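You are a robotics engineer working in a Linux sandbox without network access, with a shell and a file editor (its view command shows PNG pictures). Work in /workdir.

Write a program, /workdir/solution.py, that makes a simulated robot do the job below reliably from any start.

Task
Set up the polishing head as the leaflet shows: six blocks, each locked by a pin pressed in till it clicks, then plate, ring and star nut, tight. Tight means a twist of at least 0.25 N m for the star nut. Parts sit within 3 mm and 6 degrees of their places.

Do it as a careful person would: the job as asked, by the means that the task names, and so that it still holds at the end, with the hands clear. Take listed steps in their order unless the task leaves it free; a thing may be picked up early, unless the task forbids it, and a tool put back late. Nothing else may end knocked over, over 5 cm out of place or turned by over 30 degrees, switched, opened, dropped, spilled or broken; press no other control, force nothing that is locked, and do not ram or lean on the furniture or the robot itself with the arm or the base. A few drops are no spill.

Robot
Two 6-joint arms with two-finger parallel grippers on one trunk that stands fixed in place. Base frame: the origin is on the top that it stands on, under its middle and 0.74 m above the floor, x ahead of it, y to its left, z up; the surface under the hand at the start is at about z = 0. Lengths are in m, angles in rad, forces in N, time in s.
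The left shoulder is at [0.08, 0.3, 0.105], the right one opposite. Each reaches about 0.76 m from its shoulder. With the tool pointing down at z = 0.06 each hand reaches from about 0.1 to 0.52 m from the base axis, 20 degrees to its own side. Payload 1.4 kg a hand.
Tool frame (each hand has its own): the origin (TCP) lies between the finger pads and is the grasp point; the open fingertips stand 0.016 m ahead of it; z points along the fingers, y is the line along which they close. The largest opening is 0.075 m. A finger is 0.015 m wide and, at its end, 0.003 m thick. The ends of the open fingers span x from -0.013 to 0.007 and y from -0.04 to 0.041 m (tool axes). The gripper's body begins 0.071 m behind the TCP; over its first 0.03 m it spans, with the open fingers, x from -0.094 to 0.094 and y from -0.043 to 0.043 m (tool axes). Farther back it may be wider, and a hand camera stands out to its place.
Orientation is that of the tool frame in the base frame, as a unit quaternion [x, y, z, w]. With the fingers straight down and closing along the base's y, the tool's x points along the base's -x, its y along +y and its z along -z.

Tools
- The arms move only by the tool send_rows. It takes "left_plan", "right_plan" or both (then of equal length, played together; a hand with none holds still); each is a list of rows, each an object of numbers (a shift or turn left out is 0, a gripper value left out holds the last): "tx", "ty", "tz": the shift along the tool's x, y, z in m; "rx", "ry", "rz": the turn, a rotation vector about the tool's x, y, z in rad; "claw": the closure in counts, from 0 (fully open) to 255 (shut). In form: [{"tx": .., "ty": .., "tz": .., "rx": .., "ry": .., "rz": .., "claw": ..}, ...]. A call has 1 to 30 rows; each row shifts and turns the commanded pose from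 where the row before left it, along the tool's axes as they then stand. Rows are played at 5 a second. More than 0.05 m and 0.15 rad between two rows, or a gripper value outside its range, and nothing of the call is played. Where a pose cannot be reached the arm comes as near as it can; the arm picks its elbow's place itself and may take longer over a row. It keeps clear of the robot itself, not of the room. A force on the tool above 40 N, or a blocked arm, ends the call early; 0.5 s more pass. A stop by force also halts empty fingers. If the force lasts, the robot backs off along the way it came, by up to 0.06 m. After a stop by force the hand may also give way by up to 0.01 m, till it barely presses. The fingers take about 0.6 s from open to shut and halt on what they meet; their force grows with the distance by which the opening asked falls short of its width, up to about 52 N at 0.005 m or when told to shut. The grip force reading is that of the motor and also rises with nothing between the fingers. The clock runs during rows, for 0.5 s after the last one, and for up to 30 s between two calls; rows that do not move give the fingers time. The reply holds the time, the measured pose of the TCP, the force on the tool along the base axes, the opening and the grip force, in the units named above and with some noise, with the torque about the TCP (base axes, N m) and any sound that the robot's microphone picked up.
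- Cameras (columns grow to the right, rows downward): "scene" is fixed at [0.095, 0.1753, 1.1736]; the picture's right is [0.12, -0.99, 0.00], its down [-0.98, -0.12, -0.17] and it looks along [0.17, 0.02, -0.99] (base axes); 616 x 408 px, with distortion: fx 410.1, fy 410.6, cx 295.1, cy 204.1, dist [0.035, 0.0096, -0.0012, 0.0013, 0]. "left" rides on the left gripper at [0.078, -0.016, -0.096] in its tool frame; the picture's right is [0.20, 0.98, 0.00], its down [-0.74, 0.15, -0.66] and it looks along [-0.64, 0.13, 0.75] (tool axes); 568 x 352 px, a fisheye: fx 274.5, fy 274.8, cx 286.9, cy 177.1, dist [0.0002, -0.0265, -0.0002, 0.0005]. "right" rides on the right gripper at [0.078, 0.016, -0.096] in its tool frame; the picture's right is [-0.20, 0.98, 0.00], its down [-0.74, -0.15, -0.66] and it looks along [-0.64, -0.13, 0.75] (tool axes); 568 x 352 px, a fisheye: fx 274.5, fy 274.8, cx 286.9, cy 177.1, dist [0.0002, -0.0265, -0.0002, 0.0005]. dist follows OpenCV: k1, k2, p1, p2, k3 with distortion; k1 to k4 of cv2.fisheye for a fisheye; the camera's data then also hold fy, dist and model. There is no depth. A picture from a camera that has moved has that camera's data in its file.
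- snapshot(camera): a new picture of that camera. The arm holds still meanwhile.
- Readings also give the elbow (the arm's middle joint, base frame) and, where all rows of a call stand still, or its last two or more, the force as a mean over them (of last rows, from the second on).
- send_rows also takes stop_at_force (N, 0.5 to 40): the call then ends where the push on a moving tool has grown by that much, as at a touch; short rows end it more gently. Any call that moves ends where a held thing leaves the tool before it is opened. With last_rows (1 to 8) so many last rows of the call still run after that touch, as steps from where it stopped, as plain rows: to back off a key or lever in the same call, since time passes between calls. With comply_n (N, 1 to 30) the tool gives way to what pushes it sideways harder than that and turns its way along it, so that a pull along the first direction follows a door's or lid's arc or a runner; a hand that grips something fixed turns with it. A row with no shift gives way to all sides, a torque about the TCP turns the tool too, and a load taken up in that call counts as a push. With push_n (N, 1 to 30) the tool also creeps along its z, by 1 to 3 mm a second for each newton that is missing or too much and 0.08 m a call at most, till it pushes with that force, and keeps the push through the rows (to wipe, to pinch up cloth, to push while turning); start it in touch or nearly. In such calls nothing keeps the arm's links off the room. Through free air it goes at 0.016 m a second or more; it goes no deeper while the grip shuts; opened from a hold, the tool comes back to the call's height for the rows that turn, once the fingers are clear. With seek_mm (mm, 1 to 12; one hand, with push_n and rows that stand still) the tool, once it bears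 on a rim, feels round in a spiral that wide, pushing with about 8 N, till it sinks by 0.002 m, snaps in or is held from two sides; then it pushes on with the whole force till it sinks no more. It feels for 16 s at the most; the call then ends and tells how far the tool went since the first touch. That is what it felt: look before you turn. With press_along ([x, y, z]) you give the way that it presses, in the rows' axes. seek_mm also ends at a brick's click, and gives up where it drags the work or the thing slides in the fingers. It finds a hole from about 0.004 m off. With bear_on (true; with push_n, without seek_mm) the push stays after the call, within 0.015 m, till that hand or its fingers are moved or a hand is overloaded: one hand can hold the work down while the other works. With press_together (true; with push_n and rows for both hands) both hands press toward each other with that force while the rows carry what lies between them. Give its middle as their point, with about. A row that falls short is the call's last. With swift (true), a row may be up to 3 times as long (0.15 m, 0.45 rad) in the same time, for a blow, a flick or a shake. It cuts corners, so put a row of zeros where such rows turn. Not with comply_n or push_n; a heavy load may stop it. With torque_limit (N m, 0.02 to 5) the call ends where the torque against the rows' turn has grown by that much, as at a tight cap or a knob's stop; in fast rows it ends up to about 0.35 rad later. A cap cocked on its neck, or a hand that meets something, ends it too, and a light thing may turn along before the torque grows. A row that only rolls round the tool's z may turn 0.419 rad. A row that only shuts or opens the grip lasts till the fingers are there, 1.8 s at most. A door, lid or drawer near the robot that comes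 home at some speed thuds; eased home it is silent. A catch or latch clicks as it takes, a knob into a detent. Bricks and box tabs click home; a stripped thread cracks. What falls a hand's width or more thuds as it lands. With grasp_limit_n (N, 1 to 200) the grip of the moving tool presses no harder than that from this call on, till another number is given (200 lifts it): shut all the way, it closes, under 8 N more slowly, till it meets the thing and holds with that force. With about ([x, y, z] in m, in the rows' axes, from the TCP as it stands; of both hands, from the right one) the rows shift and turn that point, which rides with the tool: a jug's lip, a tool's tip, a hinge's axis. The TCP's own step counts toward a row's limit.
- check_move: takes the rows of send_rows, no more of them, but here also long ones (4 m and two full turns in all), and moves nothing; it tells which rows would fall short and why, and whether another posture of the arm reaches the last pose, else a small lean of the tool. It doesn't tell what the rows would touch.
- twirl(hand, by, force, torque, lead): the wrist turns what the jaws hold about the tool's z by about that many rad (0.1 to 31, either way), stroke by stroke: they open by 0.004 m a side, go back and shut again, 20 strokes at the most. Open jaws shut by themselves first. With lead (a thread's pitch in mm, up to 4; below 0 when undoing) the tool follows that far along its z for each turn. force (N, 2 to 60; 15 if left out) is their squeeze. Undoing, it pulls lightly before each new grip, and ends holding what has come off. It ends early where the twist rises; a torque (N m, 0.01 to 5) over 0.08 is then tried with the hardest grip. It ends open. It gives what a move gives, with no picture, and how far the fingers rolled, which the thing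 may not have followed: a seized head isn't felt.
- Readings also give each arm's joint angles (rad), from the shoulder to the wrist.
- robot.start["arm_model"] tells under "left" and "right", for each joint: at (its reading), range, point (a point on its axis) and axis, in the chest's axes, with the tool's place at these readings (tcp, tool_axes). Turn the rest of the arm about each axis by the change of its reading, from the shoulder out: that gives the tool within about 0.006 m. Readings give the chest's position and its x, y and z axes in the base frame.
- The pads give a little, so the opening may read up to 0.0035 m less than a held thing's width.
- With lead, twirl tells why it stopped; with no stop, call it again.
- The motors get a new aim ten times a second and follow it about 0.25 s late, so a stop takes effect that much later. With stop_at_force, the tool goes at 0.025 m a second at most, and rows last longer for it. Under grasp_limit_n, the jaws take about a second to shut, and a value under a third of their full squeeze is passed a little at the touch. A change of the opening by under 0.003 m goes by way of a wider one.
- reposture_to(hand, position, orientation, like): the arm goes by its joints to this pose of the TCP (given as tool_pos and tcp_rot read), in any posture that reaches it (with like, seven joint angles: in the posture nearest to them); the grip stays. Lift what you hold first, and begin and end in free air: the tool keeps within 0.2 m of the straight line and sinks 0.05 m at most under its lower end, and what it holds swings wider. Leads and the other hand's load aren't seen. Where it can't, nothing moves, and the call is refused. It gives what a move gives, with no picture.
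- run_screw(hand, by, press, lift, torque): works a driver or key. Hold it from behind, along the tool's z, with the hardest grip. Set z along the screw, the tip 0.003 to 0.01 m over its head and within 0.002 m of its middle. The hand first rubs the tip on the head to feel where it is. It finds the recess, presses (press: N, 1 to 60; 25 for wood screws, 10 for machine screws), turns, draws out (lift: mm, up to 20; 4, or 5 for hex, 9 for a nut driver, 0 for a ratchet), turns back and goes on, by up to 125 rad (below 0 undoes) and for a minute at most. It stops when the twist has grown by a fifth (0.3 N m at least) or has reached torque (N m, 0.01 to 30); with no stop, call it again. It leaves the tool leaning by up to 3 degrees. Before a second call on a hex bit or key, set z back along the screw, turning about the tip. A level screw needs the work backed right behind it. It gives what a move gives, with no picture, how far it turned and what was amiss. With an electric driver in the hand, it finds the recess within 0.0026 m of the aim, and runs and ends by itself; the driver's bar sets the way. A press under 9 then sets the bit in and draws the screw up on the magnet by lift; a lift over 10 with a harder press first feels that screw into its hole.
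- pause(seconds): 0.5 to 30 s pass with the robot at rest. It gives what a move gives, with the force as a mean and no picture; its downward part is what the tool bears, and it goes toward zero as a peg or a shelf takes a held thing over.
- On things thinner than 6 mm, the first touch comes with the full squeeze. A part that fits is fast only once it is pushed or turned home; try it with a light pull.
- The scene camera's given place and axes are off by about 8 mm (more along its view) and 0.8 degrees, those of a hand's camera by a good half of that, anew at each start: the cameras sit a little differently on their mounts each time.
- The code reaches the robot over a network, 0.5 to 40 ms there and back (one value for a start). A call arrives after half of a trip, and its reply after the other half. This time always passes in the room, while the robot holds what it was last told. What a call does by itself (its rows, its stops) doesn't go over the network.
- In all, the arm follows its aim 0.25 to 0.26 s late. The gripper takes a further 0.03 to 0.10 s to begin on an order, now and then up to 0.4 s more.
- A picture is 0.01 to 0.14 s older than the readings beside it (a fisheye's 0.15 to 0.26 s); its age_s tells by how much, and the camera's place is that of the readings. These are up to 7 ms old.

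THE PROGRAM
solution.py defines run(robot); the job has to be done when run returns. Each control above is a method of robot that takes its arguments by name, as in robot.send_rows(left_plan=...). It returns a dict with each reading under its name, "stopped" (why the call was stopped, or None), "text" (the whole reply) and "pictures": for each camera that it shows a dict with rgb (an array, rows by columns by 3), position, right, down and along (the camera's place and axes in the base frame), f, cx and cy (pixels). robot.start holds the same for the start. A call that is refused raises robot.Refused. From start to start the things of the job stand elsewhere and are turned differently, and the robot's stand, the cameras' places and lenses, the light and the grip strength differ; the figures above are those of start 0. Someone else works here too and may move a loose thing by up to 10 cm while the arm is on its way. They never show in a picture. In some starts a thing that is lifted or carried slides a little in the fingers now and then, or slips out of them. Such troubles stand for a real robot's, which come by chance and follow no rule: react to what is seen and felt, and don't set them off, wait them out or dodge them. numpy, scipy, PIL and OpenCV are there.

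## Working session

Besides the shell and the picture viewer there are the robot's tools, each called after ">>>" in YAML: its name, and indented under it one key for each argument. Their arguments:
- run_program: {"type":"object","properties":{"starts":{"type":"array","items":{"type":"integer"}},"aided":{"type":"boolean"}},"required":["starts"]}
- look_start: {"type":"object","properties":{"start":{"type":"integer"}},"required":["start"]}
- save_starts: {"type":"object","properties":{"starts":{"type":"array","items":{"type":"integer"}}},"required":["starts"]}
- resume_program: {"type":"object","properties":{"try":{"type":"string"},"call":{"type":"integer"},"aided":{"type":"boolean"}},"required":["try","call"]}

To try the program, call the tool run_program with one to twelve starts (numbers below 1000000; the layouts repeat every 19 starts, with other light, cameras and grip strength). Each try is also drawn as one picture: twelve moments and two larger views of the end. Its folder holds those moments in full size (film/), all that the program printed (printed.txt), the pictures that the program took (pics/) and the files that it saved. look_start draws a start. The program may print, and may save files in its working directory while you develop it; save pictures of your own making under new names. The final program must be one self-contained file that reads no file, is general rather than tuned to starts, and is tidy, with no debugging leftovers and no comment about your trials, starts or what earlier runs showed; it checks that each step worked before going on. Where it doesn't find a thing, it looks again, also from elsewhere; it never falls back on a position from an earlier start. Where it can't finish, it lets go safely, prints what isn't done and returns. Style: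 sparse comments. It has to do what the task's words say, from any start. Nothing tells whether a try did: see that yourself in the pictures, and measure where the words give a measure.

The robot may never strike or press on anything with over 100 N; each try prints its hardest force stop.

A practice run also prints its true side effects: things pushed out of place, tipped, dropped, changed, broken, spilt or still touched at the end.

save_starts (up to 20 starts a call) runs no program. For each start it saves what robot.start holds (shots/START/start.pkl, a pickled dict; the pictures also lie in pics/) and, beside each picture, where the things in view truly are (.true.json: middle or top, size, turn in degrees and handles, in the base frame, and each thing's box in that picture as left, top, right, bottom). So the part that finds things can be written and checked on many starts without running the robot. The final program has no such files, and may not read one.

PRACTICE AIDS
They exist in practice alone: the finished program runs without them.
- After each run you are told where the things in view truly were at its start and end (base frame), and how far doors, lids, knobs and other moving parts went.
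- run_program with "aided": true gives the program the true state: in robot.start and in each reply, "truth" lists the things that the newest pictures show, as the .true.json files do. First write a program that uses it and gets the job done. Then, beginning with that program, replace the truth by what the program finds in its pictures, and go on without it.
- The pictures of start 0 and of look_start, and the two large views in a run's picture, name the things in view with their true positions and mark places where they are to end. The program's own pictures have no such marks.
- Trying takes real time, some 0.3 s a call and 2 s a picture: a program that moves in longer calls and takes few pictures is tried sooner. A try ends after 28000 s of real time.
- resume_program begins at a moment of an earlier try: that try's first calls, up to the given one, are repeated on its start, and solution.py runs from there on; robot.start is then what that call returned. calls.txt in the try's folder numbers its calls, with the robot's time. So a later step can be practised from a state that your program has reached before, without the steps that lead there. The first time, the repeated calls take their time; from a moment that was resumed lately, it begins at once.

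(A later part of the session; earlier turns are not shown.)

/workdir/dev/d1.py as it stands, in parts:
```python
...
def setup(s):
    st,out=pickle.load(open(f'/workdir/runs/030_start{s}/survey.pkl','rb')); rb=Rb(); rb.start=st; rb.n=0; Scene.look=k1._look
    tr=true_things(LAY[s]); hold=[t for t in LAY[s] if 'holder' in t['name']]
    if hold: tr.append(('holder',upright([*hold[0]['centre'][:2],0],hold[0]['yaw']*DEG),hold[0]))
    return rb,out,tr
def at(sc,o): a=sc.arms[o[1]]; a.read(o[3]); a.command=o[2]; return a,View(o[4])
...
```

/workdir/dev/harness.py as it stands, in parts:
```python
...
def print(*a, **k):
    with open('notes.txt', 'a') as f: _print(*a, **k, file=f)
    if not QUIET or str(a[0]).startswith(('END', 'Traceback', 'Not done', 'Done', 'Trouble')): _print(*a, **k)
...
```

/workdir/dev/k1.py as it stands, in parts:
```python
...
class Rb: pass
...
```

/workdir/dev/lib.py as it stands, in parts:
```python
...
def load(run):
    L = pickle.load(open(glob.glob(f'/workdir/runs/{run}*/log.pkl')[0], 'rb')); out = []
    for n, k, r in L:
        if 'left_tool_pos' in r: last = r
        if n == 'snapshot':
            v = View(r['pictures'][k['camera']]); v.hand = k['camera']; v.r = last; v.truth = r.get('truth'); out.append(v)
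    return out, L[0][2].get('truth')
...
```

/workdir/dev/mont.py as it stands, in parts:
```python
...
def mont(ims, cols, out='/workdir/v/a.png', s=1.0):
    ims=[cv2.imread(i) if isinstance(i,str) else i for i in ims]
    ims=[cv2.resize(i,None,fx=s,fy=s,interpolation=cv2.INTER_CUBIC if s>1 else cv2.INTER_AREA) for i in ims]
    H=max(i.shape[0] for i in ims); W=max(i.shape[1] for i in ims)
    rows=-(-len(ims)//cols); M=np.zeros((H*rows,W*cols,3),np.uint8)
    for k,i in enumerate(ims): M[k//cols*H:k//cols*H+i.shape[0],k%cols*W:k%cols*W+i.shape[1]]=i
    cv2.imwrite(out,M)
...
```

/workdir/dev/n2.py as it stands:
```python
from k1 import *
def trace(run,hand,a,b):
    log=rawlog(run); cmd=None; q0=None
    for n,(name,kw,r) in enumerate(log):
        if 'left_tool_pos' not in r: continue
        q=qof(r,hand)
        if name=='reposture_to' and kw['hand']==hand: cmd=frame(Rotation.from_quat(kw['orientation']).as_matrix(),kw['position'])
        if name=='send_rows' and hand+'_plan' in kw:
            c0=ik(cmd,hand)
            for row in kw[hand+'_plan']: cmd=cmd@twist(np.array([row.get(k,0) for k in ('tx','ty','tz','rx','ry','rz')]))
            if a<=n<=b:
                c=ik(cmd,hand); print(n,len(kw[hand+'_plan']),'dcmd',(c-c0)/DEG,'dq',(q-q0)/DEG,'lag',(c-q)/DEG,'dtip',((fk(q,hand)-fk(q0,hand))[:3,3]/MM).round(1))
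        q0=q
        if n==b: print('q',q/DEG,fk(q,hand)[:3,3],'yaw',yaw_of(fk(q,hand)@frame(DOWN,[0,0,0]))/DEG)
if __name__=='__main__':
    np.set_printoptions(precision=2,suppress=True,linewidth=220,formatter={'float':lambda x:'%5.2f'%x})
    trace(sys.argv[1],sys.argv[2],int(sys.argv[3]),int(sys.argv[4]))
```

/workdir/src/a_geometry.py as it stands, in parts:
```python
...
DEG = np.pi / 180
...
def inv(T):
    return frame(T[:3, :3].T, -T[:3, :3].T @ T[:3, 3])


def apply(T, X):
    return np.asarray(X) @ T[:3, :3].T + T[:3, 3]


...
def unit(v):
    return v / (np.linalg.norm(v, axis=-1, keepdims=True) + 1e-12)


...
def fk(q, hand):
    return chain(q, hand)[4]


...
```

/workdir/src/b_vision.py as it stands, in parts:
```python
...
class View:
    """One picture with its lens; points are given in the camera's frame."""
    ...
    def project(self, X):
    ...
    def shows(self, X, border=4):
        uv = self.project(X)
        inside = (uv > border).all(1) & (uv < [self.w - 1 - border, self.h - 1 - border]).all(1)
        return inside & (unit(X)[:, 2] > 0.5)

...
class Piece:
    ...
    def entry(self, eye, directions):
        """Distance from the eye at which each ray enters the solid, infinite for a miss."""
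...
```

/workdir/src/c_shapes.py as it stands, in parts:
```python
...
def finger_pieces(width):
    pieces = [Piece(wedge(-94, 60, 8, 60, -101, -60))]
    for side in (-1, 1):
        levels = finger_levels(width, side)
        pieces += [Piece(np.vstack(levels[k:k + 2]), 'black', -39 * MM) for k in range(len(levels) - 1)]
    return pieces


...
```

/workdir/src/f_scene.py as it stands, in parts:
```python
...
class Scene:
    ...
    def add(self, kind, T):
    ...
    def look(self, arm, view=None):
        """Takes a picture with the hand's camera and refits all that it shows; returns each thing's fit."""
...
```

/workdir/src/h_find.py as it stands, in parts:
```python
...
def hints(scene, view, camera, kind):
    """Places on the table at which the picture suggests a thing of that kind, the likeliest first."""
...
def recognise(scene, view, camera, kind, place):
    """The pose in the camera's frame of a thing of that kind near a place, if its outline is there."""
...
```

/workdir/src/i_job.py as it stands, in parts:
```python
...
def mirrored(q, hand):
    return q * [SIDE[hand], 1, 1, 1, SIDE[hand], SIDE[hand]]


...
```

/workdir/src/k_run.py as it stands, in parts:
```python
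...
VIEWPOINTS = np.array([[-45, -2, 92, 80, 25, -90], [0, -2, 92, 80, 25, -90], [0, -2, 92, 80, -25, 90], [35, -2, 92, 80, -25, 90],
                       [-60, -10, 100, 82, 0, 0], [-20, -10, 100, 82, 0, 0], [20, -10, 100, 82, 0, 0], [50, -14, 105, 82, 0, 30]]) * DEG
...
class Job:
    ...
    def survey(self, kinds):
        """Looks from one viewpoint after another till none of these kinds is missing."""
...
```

```bash
cd /workdir/dev; python3 - <<'E'
from k1 import *
LAY=pickle.load(open('lay2.pkl','rb'))
for s in range(19):
    print(s,[tuple(t['centre'][:2]) for t in LAY[s] if t['name']=='lock pin' and t['foot_top_z'][0]<.003])
# coverage map
rb=Rb(); rb.start=pickle.load(open('../shots/2/start.pkl','rb')); sc=Scene(rb); v=View(rb.start['pictures']['left'])
xs=np.arange(-.1,.72,.02); ys=np.arange(.8,-.66,-.02); G=np.array([[x,y,.02] for x in xs for y in ys]); N=np.zeros(len(G),int)
for a in sc.arms.values():
  for q in VIEWPOINTS:
    T=fk(mirrored(q,a.hand),a.hand); C=T@a.camera.T; X=apply(inv(C),G); d=np.linalg.norm(X,axis=1); ok=v.shows(X,15)&(d<.42)
    Y=apply(a.camera.T,unit(X)); eye=a.camera.T[:3,3]
    for p in finger_pieces(.075): ok&=~np.isfinite(p.entry(eye,Y-eye))
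    N+=ok
    if a.hand=='left': print(q/DEG,T[:3,3],C[:3,3],C[:3,2])
for i,x in list(enumerate(xs))[::-1]: print('%5.2f'%x,''.join('B' if np.hypot(x-.06,abs(y)-.3)<.05 or np.hypot(x,y)<.04 else ' 123456789'[min(9,N[i*len(ys)+j])] for j,y in enumerate(ys)))
E
```

```text
0 [(0.292, -0.329), (0.315, -0.252)]
1 [(0.155, -0.12), (0.387, -0.253)]
2 [(0.196, -0.217), (0.136, -0.209)]
3 [(0.089, -0.007), (0.182, -0.03)]
4 [(0.07, -0.073)]
5 [(0.115, -0.167)]
6 [(0.497, -0.011), (0.383, -0.234)]
7 [(0.105, -0.056), (0.093, -0.109), (0.201, -0.293)]
8 [(0.147, -0.044), (0.182, -0.171), (0.211, -0.317), (0.362, -0.313)]
9 [(0.333, -0.126), (0.374, -0.196)]
10 [(0.137, -0.141)]
11 [(0.245, -0.323), (0.391, -0.16), (0.379, -0.241)]
12 [(0.235, -0.143), (0.106, -0.018), (0.143, -0.137)]
13 [(0.166, -0.044)]
14 [(0.102, -0.031), (0.111, -0.1), (0.179, -0.097), (0.345, -0.275)]
15 []
16 [(0.058, -0.141), (0.161, -0.383), (0.287, -0.486)]
17 [(0.076, -0.1)]
18 [(0.115, -0.007), (0.385, -0.025), (0.377, -0.078)]
[-45.  -2.  92.  80.  25. -90.] [0.34 0.17 0.23] [0.34 0.22 0.34] [ 0.02 -0.4  -0.92]
[  0.  -2.  92.  80.  25. -90.] [0.35 0.41 0.23] [0.31 0.44 0.34] [ 0.3  -0.26 -0.92]
[  0.  -2.  92.  80. -25.  90.] [0.35 0.19 0.23] [0.35 0.16 0.35] [ 0.03  0.26 -0.96]
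[ 35.  -2.  92.  80. -25.  90.] [0.36 0.38 0.23] [0.38 0.35 0.35] [-0.12  0.24 -0.96]
[-60. -10. 100.  82.   0.   0.] [0.16 0.12 0.18] [0.1  0.19 0.27] [ 0.49 -0.58 -0.66]
[-20. -10. 100.  82.   0.   0.] [0.26 0.23 0.18] [0.16 0.24 0.27] [ 0.74 -0.13 -0.66]
[ 20. -10. 100.  82.   0.   0.] [0.26 0.37 0.18] [0.18 0.32 0.27] [ 0.65  0.38 -0.66]
[ 50. -14. 105.  82.   0.  30.] [0.2  0.43 0.17] [0.2  0.34 0.26] [ 0.04  0.72 -0.69]
 0.70                                                                          
 0.68                                                                          
 0.66                                                                          
 0.64                                                                          
 0.62                    11                                        11          
 0.60                 11111         122111         1112211        11111        
 0.58                1122211     1111222211       12222211111    1222221       
 0.56              1222222222  111111222222       222222111111  2222222221     
 0.54            112222222221   111122222221    1122222221111   122222222211   
 0.52            1222222333211 11111222222211  11122222221111111123333222221   
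 0.50            12223333444222233333222222111 11122222334333232244433332222   
 0.48            22233344444433333344433322111211122333444333333444444433221   
 0.46            13334444456445453444444333212211233344444435444465444443331   
 0.44            1223333556644545666555543321   1233455556665455466553333321   
 0.42           112333455566555567766555553211 113355555667765655665554333211  
 0.40           11233455556656667777655555432232234555556777766656655554332111 
 0.38           1114455555655667777776555454346324445556777777665565555544111  
 0.36           1223555555655667777776655543366633455566777777665565555553221  
 0.34          122325555556556777777766664436666634466667777777655655555523221 
 0.32        112222455555564477777777666554576667545566677777776446555555422221
 0.30        122233355555555556666665455555676667655555456666665556555555333322
 0.28        122233455555556555665555545555676667655554555556655566555555433222
 0.26       1122223355555565554344445544556667676665544554444346557555555333222
 0.24       1122222345556654444333455544456667676665444555433344444665554332222
 0.22       1222222244555443233322344544456667666665444443322333234455444322222
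 0.20       1222222234443432233333333432236666766663223433333333223434444222222
 0.18       1222222233433332233344333322223565656532222333344333223333443222222
 0.16       1222222233332232233344432212233445654433221233444333223323333222222
 0.14       1222222233322222233444422212333333433333321222444433223222333222222
 0.12        211111233222221233333222212233332223333221222233333212222233211112
 0.10         1112223222222111BBB122221223322222223322122221BBB2112222223222111
 0.08         112222222222221BBBBB1111 111222222222111 1111BBBBB122222222222211
 0.06          11111112222221BBBBB     111122222221111     BBBBB12222221111111 
 0.04         11111111111111 BBBBB     111122222221111     BBBBB 11111111111111
 0.02          11111111111111 BBB      111112BBB21111       BBB 111111111111111
 0.00          11111111111111           1111BBBB21111           11111111111111 
-0.02           1111111111111           11111BBB11111           1111111111111  
-0.04            111111111111            11112B21111             11111111111   
-0.06             1111111111             11111211111             1111111111    
-0.08              11111111               111111111               11111111     
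-0.10                111111               11     11               111111       
```

```bash
cd /workdir/dev; python3 - <<'E'
from d1 import *
rb,out,tr=setup(2); sc=Scene(rb); sc.add('head',tr[0][1]); ims=[]
for o in out:
    if o[0]=='head': sc.look(*at(sc,o))
for i,o in enumerate(out):
    if o[0]!='survey': continue
    a,v=at(sc,o); sc.look(a,v); X=apply(inv(a.camera.pose),np.array([[.136,-.209,.017]]))
    if v.shows(X)[0]:
        u=v.project(X)[0]; print(i,o[1],u,np.linalg.norm(X)); im=v.rgb[...,::-1].astype(np.uint8).copy(); cv2.circle(im,tuple(u.astype(int).tolist()),22,(0,255,0),1); ims.append(im)
        for p in hints(sc,v,a.camera,'pin'):
            if np.hypot(p[0]-.136,p[1]+.209)<.04: Z=recognise(sc,v,a.camera,'pin',p); print('   ',p,sc.tried.share,sc.tried.count,sc.tried.seen,Z is not None)
mont(ims,2)
E
```

```text
6 right [470.6  208.23] 0.39271922265705844
    [ 0.15 -0.21  0.  ] 0.4090909090909091 9 22 False
7 right [492.   254.73] 0.44807714733365767
8 right [107.47 171.31] 0.3931988107503691
    [ 0.15 -0.21  0.  ] 0.36363636363636365 8 22 False
9 right [ 70.35 166.8 ] 0.43129311879172755
    [ 0.15 -0.21  0.  ] 0.25 5 20 False
17 left [257.89 344.49] 0.5754606500188595
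21 left [144.93 168.6 ] 0.46189895243117973
    [ 0.15 -0.2   0.  ] 0.3684210526315789 7 19 False
```

View /workdir/v/a.png

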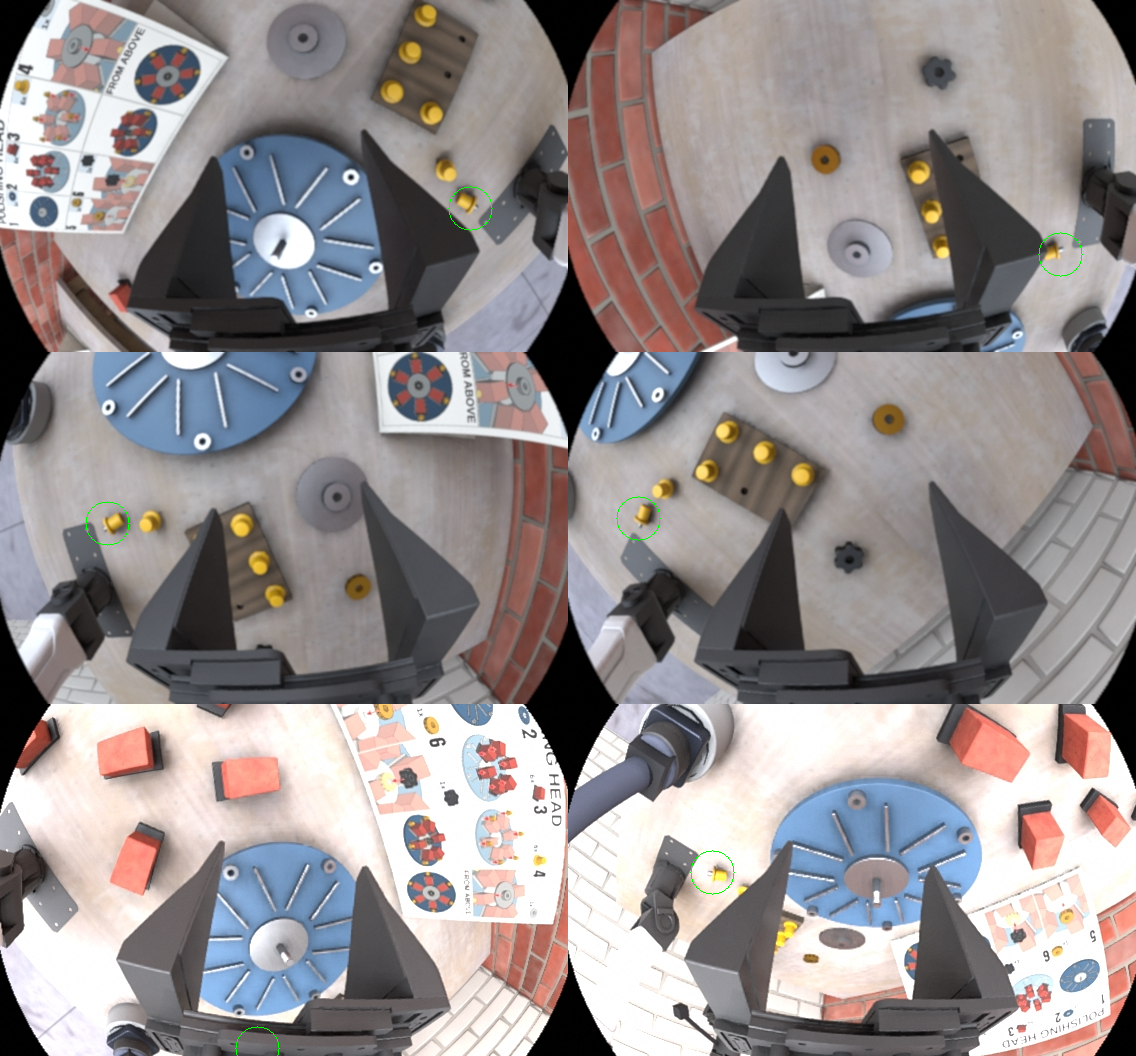

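```bash
cd /workdir/dev; python3 - <<'E'
from k1 import *
LAY=pickle.load(open('lay2.pkl','rb'))
for s in range(19):
    for t in LAY[s]:
        if 'leaf' not in t['name'] and t.get('tilt',0)>1: print(s,t)
print([t for t in LAY[2] if t['name']=='lock pin' and t['centre'][0]<.2])
st,out=pickle.load(open('/workdir/runs/030_start2/survey.pkl','rb'))
for o in out[1:]:
    for t in o[5]:
        if t['name']=='lock pin' and t['centre'][0]<.17: print(o[0],t)
E
grep -vE '\] look|^     |heard' ../runs/031_start0/notes.txt | sed -n '/CHECKPOINT 421/,+4p'; grep -E '^ *\[42[0-9]\]|^ *\[43[01]\]' ../runs/031_start0/notes.txt | cut -c1-200; python3 n2.py 031_start0 left 421 431
```

```text
2 {'name': 'lock pin', 'centre': [0.136, -0.209, 0.012], 'size': [0.027, 0.027, 0.034], 'yaw': 105.0, 'tilt': 102, 'foot_top_z': [-0.007, 0.031]}
[{'name': 'lock pin', 'centre': [0.196, -0.217, 0.017], 'size': [0.027, 0.027, 0.034], 'yaw': -107.0, 'tilt': 0, 'foot_top_z': [0.0, 0.034]}, {'name': 'lock pin', 'centre': [0.136, -0.209, 0.012], 'size': [0.027, 0.027, 0.034], 'yaw': 105.0, 'tilt': 102, 'foot_top_z': [-0.007, 0.031]}]
head {'name': 'lock pin', 'centre': [0.136, -0.209, 0.012], 'size': [0.027, 0.027, 0.034], 'yaw': 105.0, 'tilt': 102, 'foot_top_z': [-0.007, 0.031]}
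survey {'name': 'lock pin', 'centre': [0.136, -0.209, 0.012], 'size': [0.027, 0.027, 0.034], 'yaw': 105.0, 'tilt': 102, 'foot_top_z': [-0.007, 0.031]}
survey {'name': 'lock pin', 'centre': [0.136, -0.209, 0.012], 'size': [0.027, 0.027, 0.034], 'yaw': 105.0, 'tilt': 102, 'foot_top_z': [-0.007, 0.031]}
survey {'name': 'lock pin', 'centre': [0.136, -0.209, 0.012], 'size': [0.027, 0.027, 0.034], 'yaw': 105.0, 'tilt': 102, 'foot_top_z': [-0.007, 0.031]}
survey {'name': 'lock pin', 'centre': [0.136, -0.209, 0.012], 'size': [0.027, 0.027, 0.034], 'yaw': 105.0, 'tilt': 102, 'foot_top_z': [-0.007, 0.031]}
survey {'name': 'lock pin', 'centre': [0.136, -0.209, 0.012], 'size': [0.027, 0.027, 0.034], 'yaw': 105.0, 'tilt': 102, 'foot_top_z': [-0.007, 0.031]}
survey {'name': 'lock pin', 'centre': [0.136, -0.209, 0.012], 'size': [0.027, 0.027, 0.034], 'yaw': 105.0, 'tilt': 102, 'foot_top_z': [-0.007, 0.031]}
head {'name': 'lock pin', 'centre': [0.136, -0.209, 0.012], 'size': [0.027, 0.027, 0.034], 'yaw': 105.0, 'tilt': 102, 'foot_top_z': [-0.007, 0.031]}
head {'name': 'lock pin', 'centre': [0.136, -0.209, 0.012], 'size': [0.027, 0.027, 0.034], 'yaw': 105.0, 'tilt': 102, 'foot_top_z': [-0.007, 0.031]}
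survey {'name': 'lock pin', 'centre': [0.136, -0.209, 0.012], 'size': [0.027, 0.027, 0.034], 'yaw': 105.0, 'tilt': 102, 'foot_top_z': [-0.007, 0.031]}
survey {'name': 'lock pin', 'centre': [0.136, -0.209, 0.012], 'size': [0.027, 0.027, 0.034], 'yaw': 105.0, 'tilt': 102, 'foot_top_z': [-0.007, 0.031]}
survey {'name': 'lock pin', 'centre': [0.136, -0.209, 0.012], 'size': [0.027, 0.027, 0.034], 'yaw': 105.0, 'tilt': 102, 'foot_top_z': [-0.007, 0.031]}
survey {'name': 'lock pin', 'centre': [0.136, -0.209, 0.012], 'size': [0.027, 0.027, 0.034], 'yaw': 105.0, 'tilt': 102, 'foot_top_z': [-0.007, 0.031]}
CHECKPOINT 421  t=653.8
MOVE pin 431 669.9 [ 0.23 -0.09  0.  ] left 2 tilt 12 0.0178
   grip miss [-0.5 -0.3 -0.1 -0.5  0.7  0.2] gap 12.0
   width 0.0167
A pin is no longer where it was.
  [420] send_rows: left hand out of reach, approached as far as the arm can: row 2 (row 2: the arm would meet the robot's body; short by 0.004 m and 0.017 rad)
  [424] look left 0.4s he0:0.82/1 pi15:0.81/0 bl2:0.98/1 bl4:1.00/0!
423 28 dcmd [68.39 39.23 -38.74 -11.88 -48.13 -53.86] dq [68.24 38.62 -37.47 -10.49 -47.84 -53.51] lag [ 0.15  0.73 -1.27 -1.51 -0.29 -0.29] dtip [193.20 124.80 63.10]
426 12 dcmd [-0.79  4.69 18.20 -20.24  1.78  1.14] dq [-0.40  4.58 16.21 -20.68  0.92  0.52] lag [-0.24  0.84  0.71 -1.07  0.58  0.33] dtip [ 0.30 -0.20 -86.60]
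428 7 dcmd [ 0.34  2.27  3.04 -5.19 -1.00 -1.25] dq [ 0.11  2.41  2.98 -5.21 -0.11 -0.52] lag [-0.01  0.70  0.77 -1.04 -0.31 -0.41] dtip [ 0.00  0.80 -21.10]
429 7 dcmd [ 0.21  1.93  2.02  0.12 -0.37  1.32] dq [ 0.17  0.97  1.20 -1.83 -0.17  0.52] lag [ 0.03  1.66  1.59  0.92 -0.50  0.40] dtip [-1.60  0.10 -8.90]
430 1 dcmd [ 0.01 -0.91 -0.84 -1.86 -0.04 -0.01] dq [ 0.00  0.00  0.00 -0.06  0.00 -0.11] lag [ 0.04  0.75  0.75 -0.88 -0.54  0.50] dtip [ 0.20  0.10  0.10]
431 2 dcmd [ 0.00  0.00  0.00  0.00  0.00  0.00] dq [-0.11  0.00  0.00 -0.11  0.00  0.11] lag [ 0.15  0.75  0.75 -0.77 -0.54  0.39] dtip [ 0.50 -0.80  0.20]
q [ 3.78 -0.92 135.50  6.30 -1.19 -4.18] [ 0.41  0.32  0.03] yaw -0.824314751153462
```

```bash
cd /workdir/runs; grep -B14 -A14 "nut was not gripped" 031_start5/notes.txt | cut -c1-200; echo ======; grep -B12 -A3 "cannot be fitted" 031_start9/notes.txt | cut -c1-160; echo =====;  grep -vE '\] look|^     |CHECKPOINT|heard|grip miss|   width' 031_start4/notes.txt | cut -c1-150 | sed -n '/MOVE pin/,$p' | uniq -c | tail -n 42; grep -h "holds a twist" 031_start*/notes.txt
```

```text
     slid 1056.9 [ -0.2   0.8  -8.1   0.1 -11.2  -0.2]
     upright 1059.4 [ -1.3   1.3 -16.    0.4   1.2   0.2]
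  [691] look right 0.9s he0:0.78/0 bl3:0.91/1 bl2:0.90/2 ri16:0.81/0 pl11:0.86/1 bl6:0.97/1 bl4:0.72/1 pi10:0.90/1 bl1:0.48/0! bl5:0.86/0
     seen 1059.4 [ -1.3  -0.1 -16.5   0.4   1.1   0.1]
  [693] look right 2.3s he0:0.77/1! bl3:0.91/1 bl2:0.89/1 ri16:0.54/0! pl11:0.88/0 bl6:0.97/1 bl4:0.69/1 pi10:1.00/1 bl1:0.40/0! bl5:0.81/0
     lowered 1061.7 [ -1.3   0.  -20.6   0.    0.4   0.1]
  [698] look right 0.5s he0:0.97/1 bl3:1.00/0 bl2:1.00/1 ri16:0.81/0 pl11:0.95/1 bl6:0.92/0 bl4:0.85/1 pi10:0.92/0! bl1:0.98/0 pi9:1.00/0 bl5:0.97/0
   seated ring [-0.5 -0.5  0.4  0.2 -1.4 24.9] (True, 79)
CHECKPOINT 698  t=1068.4
MOVE nut 698 1068.4 [ 0.44 -0.29  0.  ] right None tilt 22 0.0378
  [701] look right 0.2s nu12:0.91/1 ho15:0.74/0 pi14:0.43/1! bl4:0.50/0!
  [707] look right 0.2s nu12:0.94/1 ho15:0.00/0!
   grip miss [ 0.7  0.7 -0.4  0.1 -0.1  0.1] gap 12.0
   width 0.0
Trouble: the nut was not gripped as planned.
CHECKPOINT 711  t=1088.2
MOVE nut 711 1088.2 [ 0.44 -0.29  0.  ] right None tilt 22 0.0378
  [714] look right 0.1s nu12:0.00/0!
A nut is no longer where it was.
   found nut [ 0.35 -0.34 -0.  ] 22 0.97 66
Trouble: the nut has been moved.
CHECKPOINT 714  t=1096.1
MOVE nut 714 1096.1 [ 0.35 -0.34 -0.  ] right None tilt 22 0.0378
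  [717] look right 0.1s nu16:0.92/1
  [722] look right 0.1s nu16:0.94/1
   grip miss [ 0.4 -0.2 -0.3 -0.1 -0.2 -0.1] gap 12.0
   width 0.0367
  [729] look right 1.1s he0:0.83/1 nu16:0.91/1 ho14:1.00/1 pi13:1.00/1 bl2:1.00/1 bl1:0.92/0
CHECKPOINT 736  t=1129.6
======
     seen 823.3 [-0.1  2.4 -0.4  0.4  0.  -0.2]
  [519] look right 0.4s he0:0.96/1 pi9:0.66/0 bl2:0.96/1 bl4:0.90/1 pi11:1.00/0 bl7:1.00/1 ho13:1.00/1
  [524] look right 1.1s he0:0.90/1 pi9:0.64/1 bl2:0.94/1 bl4:0.84/1 bl7:0.83/0! ho13:0.98/1
     hover 831.5 [ 4.6  2.8 14.1 -1.3  9.4 -0.3]
  [526] look right 0.3s he0:0.95/1 pi9:0.00/0! bl2:0.93/1 bl4:0.86/1 bl7:0.90/1 ho13:1.00/1
     seen 834.2 [-2.  -0.3  6.3  0.1 13.   0.1]
     settled 838.5 [-2.3  2.1  4.2  0.7 12.7 -0.3]
     down 839.9 [-1.2  4.1  0.   0.8 12.5  0. ]
     slid 841.2 [ 1.4  2.2  0.5  0.4 13.  -0.3]
     upright 843.9 [ 3.5  2.9 -0.4  0.4 -0.2 -0.3]
  [533] look right 0.5s he0:0.91/1 bl2:0.93/1 pi9:0.00/0! bl4:0.87/1 ho13:1.00/0
     seen 843.9 [ 2.4  2.5 -0.5  0.4 -0.1 -0.3]
Trouble: the pin cannot be fitted as it is held.
CHECKPOINT 533  t=843.9
  [538] look right 0.4s he0:0.83/0! pi9:0.71/1 pi8:0.94/0 bl5:1.00/0 nu12:0.91/0 pl3:1.00/1 pi10:0.79/0 bl1:0.85/0 bl6:0.78/1
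MOVE pin 548 868.0 [ 0.34 -0.22 -0.  ] right 3 tilt 0 0.0178
=====
      1 MOVE pin 242 365.4 [ 0.3  -0.14  0.  ] left 5 tilt 22 0.0178
      1    found holder [ 0.33 -0.15 -0.  ] 85 1.0 112
      1 Trouble: the pin does not go in.
      1 MOVE pin 332 497.9 [ 0.36 -0.09  0.  ] left 5 tilt 30 0.0178
      1 Trouble: the pin cannot be fitted as it is held.
      1 MOVE pin 359 551.3 [ 0.3  -0.09  0.  ] left 0 tilt 15 0.0178
      1 Trouble: the pin does not go in.
      1 MOVE pin 445 674.3 [0.37 0.36 0.  ] left 0 tilt 22 0.0178
      1 Trouble: the pin does not go in.
      1 MOVE pin 526 793.9 [ 0.29  0.48 -0.  ] left 0 tilt 15 0.0178
      1 Trouble: the pin does not go in.
      1 MOVE pin 609 913.8 [ 0.35 -0.15  0.  ] left 0 tilt 40 0.0178
      1    seated pin [ -0.2  -1.6  -0.9  -2.6  -0.  -47.2] (True, 55)
      1 MOVE pin 651 980.7 [ 0.33  0.36 -0.  ] left 2 tilt 30 0.0178
      1    seated pin [  -0.3   -0.1   -0.3   -0.4    0.2 -132.1] (True, 50)
      1 MOVE pin 686 1044.3 [ 0.35 -0.2   0.  ] right 4 tilt 30 0.0178
      1    seated pin [  0.4   0.2   0.8   0.1  -0.5 167.8] (True, 52)
      1 MOVE pin 758 1149.4 [0.31 0.42 0.  ] left 3 tilt 0 0.0178
      1    seated pin [ 1.2  0.6 -1.3  0.5  0.3 72.1] (True, 26)
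      1 MOVE pin 799 1214.9 [0.22 0.07 0.  ] left 1 tilt 0 0.0178
      1    seated pin [ 0.8  0.4  0.3  0.1  2.7 60.4] (True, 27)
      1 Trouble: no pin is found that can be put in place.
      1 MOVE pin 835 1265.1 [ 0.08 -0.07 -0.  ] right None tilt 30 0.0178
      1 Trouble: no clear way for the right arm.
      1 MOVE pin 862 1317.6 [ 0.36 -0.42 -0.  ] right None tilt 22 0.0178
      1 MOVE pin 885 1352.6 [ 0.16 -0.    0.  ] left 5 tilt 22 0.0178
      1 Trouble: the pin does not go in.
      1 MOVE pin 981 1486.2 [0.34 0.4  0.  ] left 5 tilt 30 0.0178
      1 Trouble: the pin cannot be fitted as it is held.
      1 MOVE pin 1005 1523.3 [0.38 0.36 0.  ] left None tilt 15 0.0178
      1 Trouble: no pin is found that can be put in place.
      1 Not done: fitting the lock pins, fitting the clamp plate, fitting the water ring, fitting the star nut, tightening the star nut.
      1 END calls 1032 sim 1566.2 real 3577 waiting 3117
The star nut holds a twist of 0.62 N m as read.
The star nut holds a twist of 0.74 N m as read.
The star nut holds a twist of 0.70 N m as read.
The star nut holds a twist of 0.61 N m as read.
The star nut holds a twist of 0.68 N m as read.
The star nut holds a twist of 0.66 N m as read.
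The star nut holds a twist of 0.60 N m as read.
```

```bash
cd /workdir && wc -l src/*.py dev/*.py && cat build.py && cat src/a_geometry.py
```

```text
   162 src/a_geometry.py
   202 src/b_vision.py
    99 src/c_shapes.py
    76 src/d_estimate.py
   207 src/e_arm.py
   154 src/f_scene.py
   265 src/g_plan.py
   115 src/h_find.py
   141 src/i_job.py
   162 src/j_fit.py
   157 src/k_run.py
    53 dev/ba2.py
    25 dev/ba3.py
    24 dev/ba4.py
    35 dev/ba5.py
    45 dev/ba6.py
    19 dev/ba7.py
    40 dev/base0.py
     0 dev/common.py
    27 dev/d1.py
     7 dev/d2.py
     9 dev/d3.py
    19 dev/e1.py
    45 dev/e2.py
    32 dev/e3.py
    57 dev/e4.py
     4 dev/ed.py
    64 dev/harness.py
    77 dev/headba.py
    27 dev/k1.py
    12 dev/k10.py
     6 dev/k2.py
    35 dev/k3.py
    15 dev/k4.py
    12 dev/k5.py
     9 dev/k6.py
    12 dev/k7.py
    13 dev/k8.py
    13 dev/k9.py
    32 dev/kin0.py
    26 dev/lay2.py
    56 dev/lib.py
    72 dev/lib0.py
    10 dev/mont.py
    25 dev/n1.py
    17 dev/n2.py
    12 dev/p3.py
    24 dev/plansim.py
    13 dev/r1.py
    50 dev/shapes.py
    19 dev/t.py
    39 dev/vis0.py
    66 dev/x1.py
     8 dev/x10.py
    20 dev/x11.py
    10 dev/x12.py
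    24 dev/x13.py
     5 dev/x14.py
    22 dev/x15.py
    21 dev/x2.py
     3 dev/x20.py
     3 dev/x21.py
     7 dev/x3.py
    16 dev/x4.py
    40 dev/x5.py
    19 dev/x6.py
     6 dev/x7.py
    11 dev/x8.py
    10 dev/x9.py
  3162 total
import sys, glob
src = ''.join(open(f).read().rstrip('\n') + '\n\n\n' for f in sorted(glob.glob('/workdir/src/[a-z]_*.py')))
src = ''.join(l for l in src.splitlines(True) if '#DEV' not in l or (len(sys.argv) > 1 and 'self.last' not in l)).rstrip('\n') + '\n'
if len(sys.argv) > 1:
    resume = None
    if len(sys.argv) > 2: resume = (glob.glob(f'/workdir/runs/{sys.argv[2]}*')[0] + f'/state_{sys.argv[3]}.pkl', int(sys.argv[3]))
    src += f'\nRESUME = {resume!r}\n' + open('/workdir/dev/harness.py').read() + open('/workdir/dev/common.py').read() + open(f'/workdir/dev/{sys.argv[1]}.py').read()
compile(src, 's', 'exec'); open('/workdir/solution.py', 'w').write(src); print(len(src.splitlines()), 'lines')
"""Sets up the polishing head: six blocks, six lock pins, clamp plate, water ring and star nut."""
import contextlib
import functools
import itertools
from types import SimpleNamespace

import cv2
import numpy as np
from scipy.optimize import least_squares, linear_sum_assignment
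from scipy.spatial import ConvexHull
from scipy.spatial.transform import Rotation

MM = 0.001
DEG = np.pi / 180
UP = np.array([0.0, 0.0, 1.0])
DOWN = np.diag([-1.0, 1.0, -1.0])


# ---------------------------------------------------------------- poses

def rx(a):
    c, s = np.cos(a), np.sin(a)
    return np.array([[1, 0, 0], [0, c, -s], [0, s, c]])


def ry(a):
    c, s = np.cos(a), np.sin(a)
    return np.array([[c, 0, s], [0, 1, 0], [-s, 0, c]])


def rz(a):
    c, s = np.cos(a), np.sin(a)
    return np.array([[c, -s, 0], [s, c, 0], [0, 0, 1]])


def rot(v):
    return cv2.Rodrigues(np.array(v, float))[0]


def rotvec(R):
    s = np.array([R[2, 1] - R[1, 2], R[0, 2] - R[2, 0], R[1, 0] - R[0, 1]]) / 2
    sine, cosine = np.linalg.norm(s), (np.trace(R) - 1) / 2
    if cosine < -0.9:
        return Rotation.from_matrix(R).as_rotvec()
    return s * (np.arctan2(sine, cosine) / sine if sine > 1e-12 else 1.0)


def frame(R, p):
    T = np.eye(4)
    T[:3, :3], T[:3, 3] = R, p
    return T


def shift(x=0.0, y=0.0, z=0.0):
    return frame(np.eye(3), [x, y, z])


def upright(p, yaw=0.0):
    return frame(rz(yaw), p)


def inv(T):
    return frame(T[:3, :3].T, -T[:3, :3].T @ T[:3, 3])


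def apply(T, X):
    return np.asarray(X) @ T[:3, :3].T + T[:3, 3]


def twist(x):
    return frame(rot(x[3:]), x[:3])


def untwist(T):
    return np.r_[T[:3, 3], rotvec(T[:3, :3])]


def adjoint(T):
    R, A = T[:3, :3], np.zeros((6, 6))
    A[:3, :3], A[3:, 3:], A[:3, 3:] = R, R, np.cross(T[:3, 3], R.T).T
    return A


def between(A, B, share):
    return frame(A[:3, :3] @ rot(share * rotvec(A[:3, :3].T @ B[:3, :3])), A[:3, 3] + share * (B[:3, 3] - A[:3, 3]))


def unit(v):
    return v / (np.linalg.norm(v, axis=-1, keepdims=True) + 1e-12)


def wrap(a, period=2 * np.pi):
    return (a + period / 2) % period - period / 2


def yaw_of(T):
    return np.arctan2(T[1, 0] - T[0, 1], T[0, 0] + T[1, 1])


def lean_of(T):
    return np.arccos(np.clip(T[2, 2], -1, 1))


def apart(A, B):
    return np.linalg.norm(A[:2, 3] - B[:2, 3])


def tool(p, yaw, tilt=0.0, roll=0.0):
    """Tool pose with the fingers down, the camera looking along yaw and the fingers swung ahead by tilt."""
    return frame(rz(yaw) @ rx(roll) @ ry(-tilt) @ DOWN, p)


# ---------------------------------------------------------------- arm kinematics

SIDE = {'left': 1.0, 'right': -1.0}
UPPER_ARM, FOREARM, WRIST_DROP, ELBOW_BEND = 0.264, 0.2522, 0.074, 0.2403
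WRIST_TO_TCP = np.array([0.044, 0.0, 0.1662])
LOW = np.array([-2.58, -1.53, 0.035, -1.535, -1.535, -2.059])
HIGH = np.array([2.58, 2.05, 3.05, 1.535, 1.535, 2.059])


def arm_base(hand):
    return np.array([0.06, 0.3 * SIDE[hand], 0.105])


def chain(q, hand):
    """Shoulder, elbow, forearm end, wrist centre and the tool pose."""
    A = rz(q[0])
    shoulder = arm_base(hand) + 0.02 * A[:, 0]
    elbow = shoulder + UPPER_ARM * A @ ry(q[1])[:, 2]
    end = elbow + FOREARM * A @ ry(q[1] + q[2] - ELBOW_BEND)[:, 2]
    A = A @ ry(q[1] + q[2] + q[3] - np.pi)
    wrist = end - WRIST_DROP * A[:, 2]
    R = A @ rx(q[4]) @ rz(q[5]) @ DOWN
    return shoulder, elbow, end, wrist, frame(R, wrist + R @ WRIST_TO_TCP)


def fk(q, hand):
    return chain(q, hand)[4]


def joint_twists(q, hand):
    """How the tool moves in its own frame for each joint's turn."""
    back = inv(fk(q, hand))
    return np.array([untwist(back @ fk(q + step, hand)) for step in 1e-5 * np.eye(6)]).T / 1e-5


def ik(T, hand):
    """Joint angles for a tool pose or a stack of them; not a number where there are none."""
    R = T[..., :3, :3]
    x, y, z = np.moveaxis(T[..., :3, 3] - R @ WRIST_TO_TCP - arm_base(hand), -1, 0)
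    pan = np.arctan2(y, x)
    c, s = np.cos(pan), np.sin(pan)
    across = c[..., None] * R[..., 1, :] - s[..., None] * R[..., 0, :]
    pitch = np.arctan2(-c * R[..., 0, 2] - s * R[..., 1, 2], -R[..., 2, 2])
    x, z = np.hypot(x, y) - 0.02 + WRIST_DROP * np.sin(pitch), z + WRIST_DROP * np.cos(pitch)
    c = (x * x + z * z - UPPER_ARM ** 2 - FOREARM ** 2) / (2 * UPPER_ARM * FOREARM)
    bend = np.arccos(np.where(abs(c) > 1, np.nan, c))
    lift = np.arctan2(x, z) - np.arctan2(FOREARM * np.sin(bend), UPPER_ARM + FOREARM * c)
    elbow = bend + ELBOW_BEND
    return np.stack([pan, lift, elbow, pitch + np.pi - lift - elbow, np.arcsin(np.clip(across[..., 2], -1, 1)),
                     np.arctan2(-across[..., 0], across[..., 1])], -1)
```

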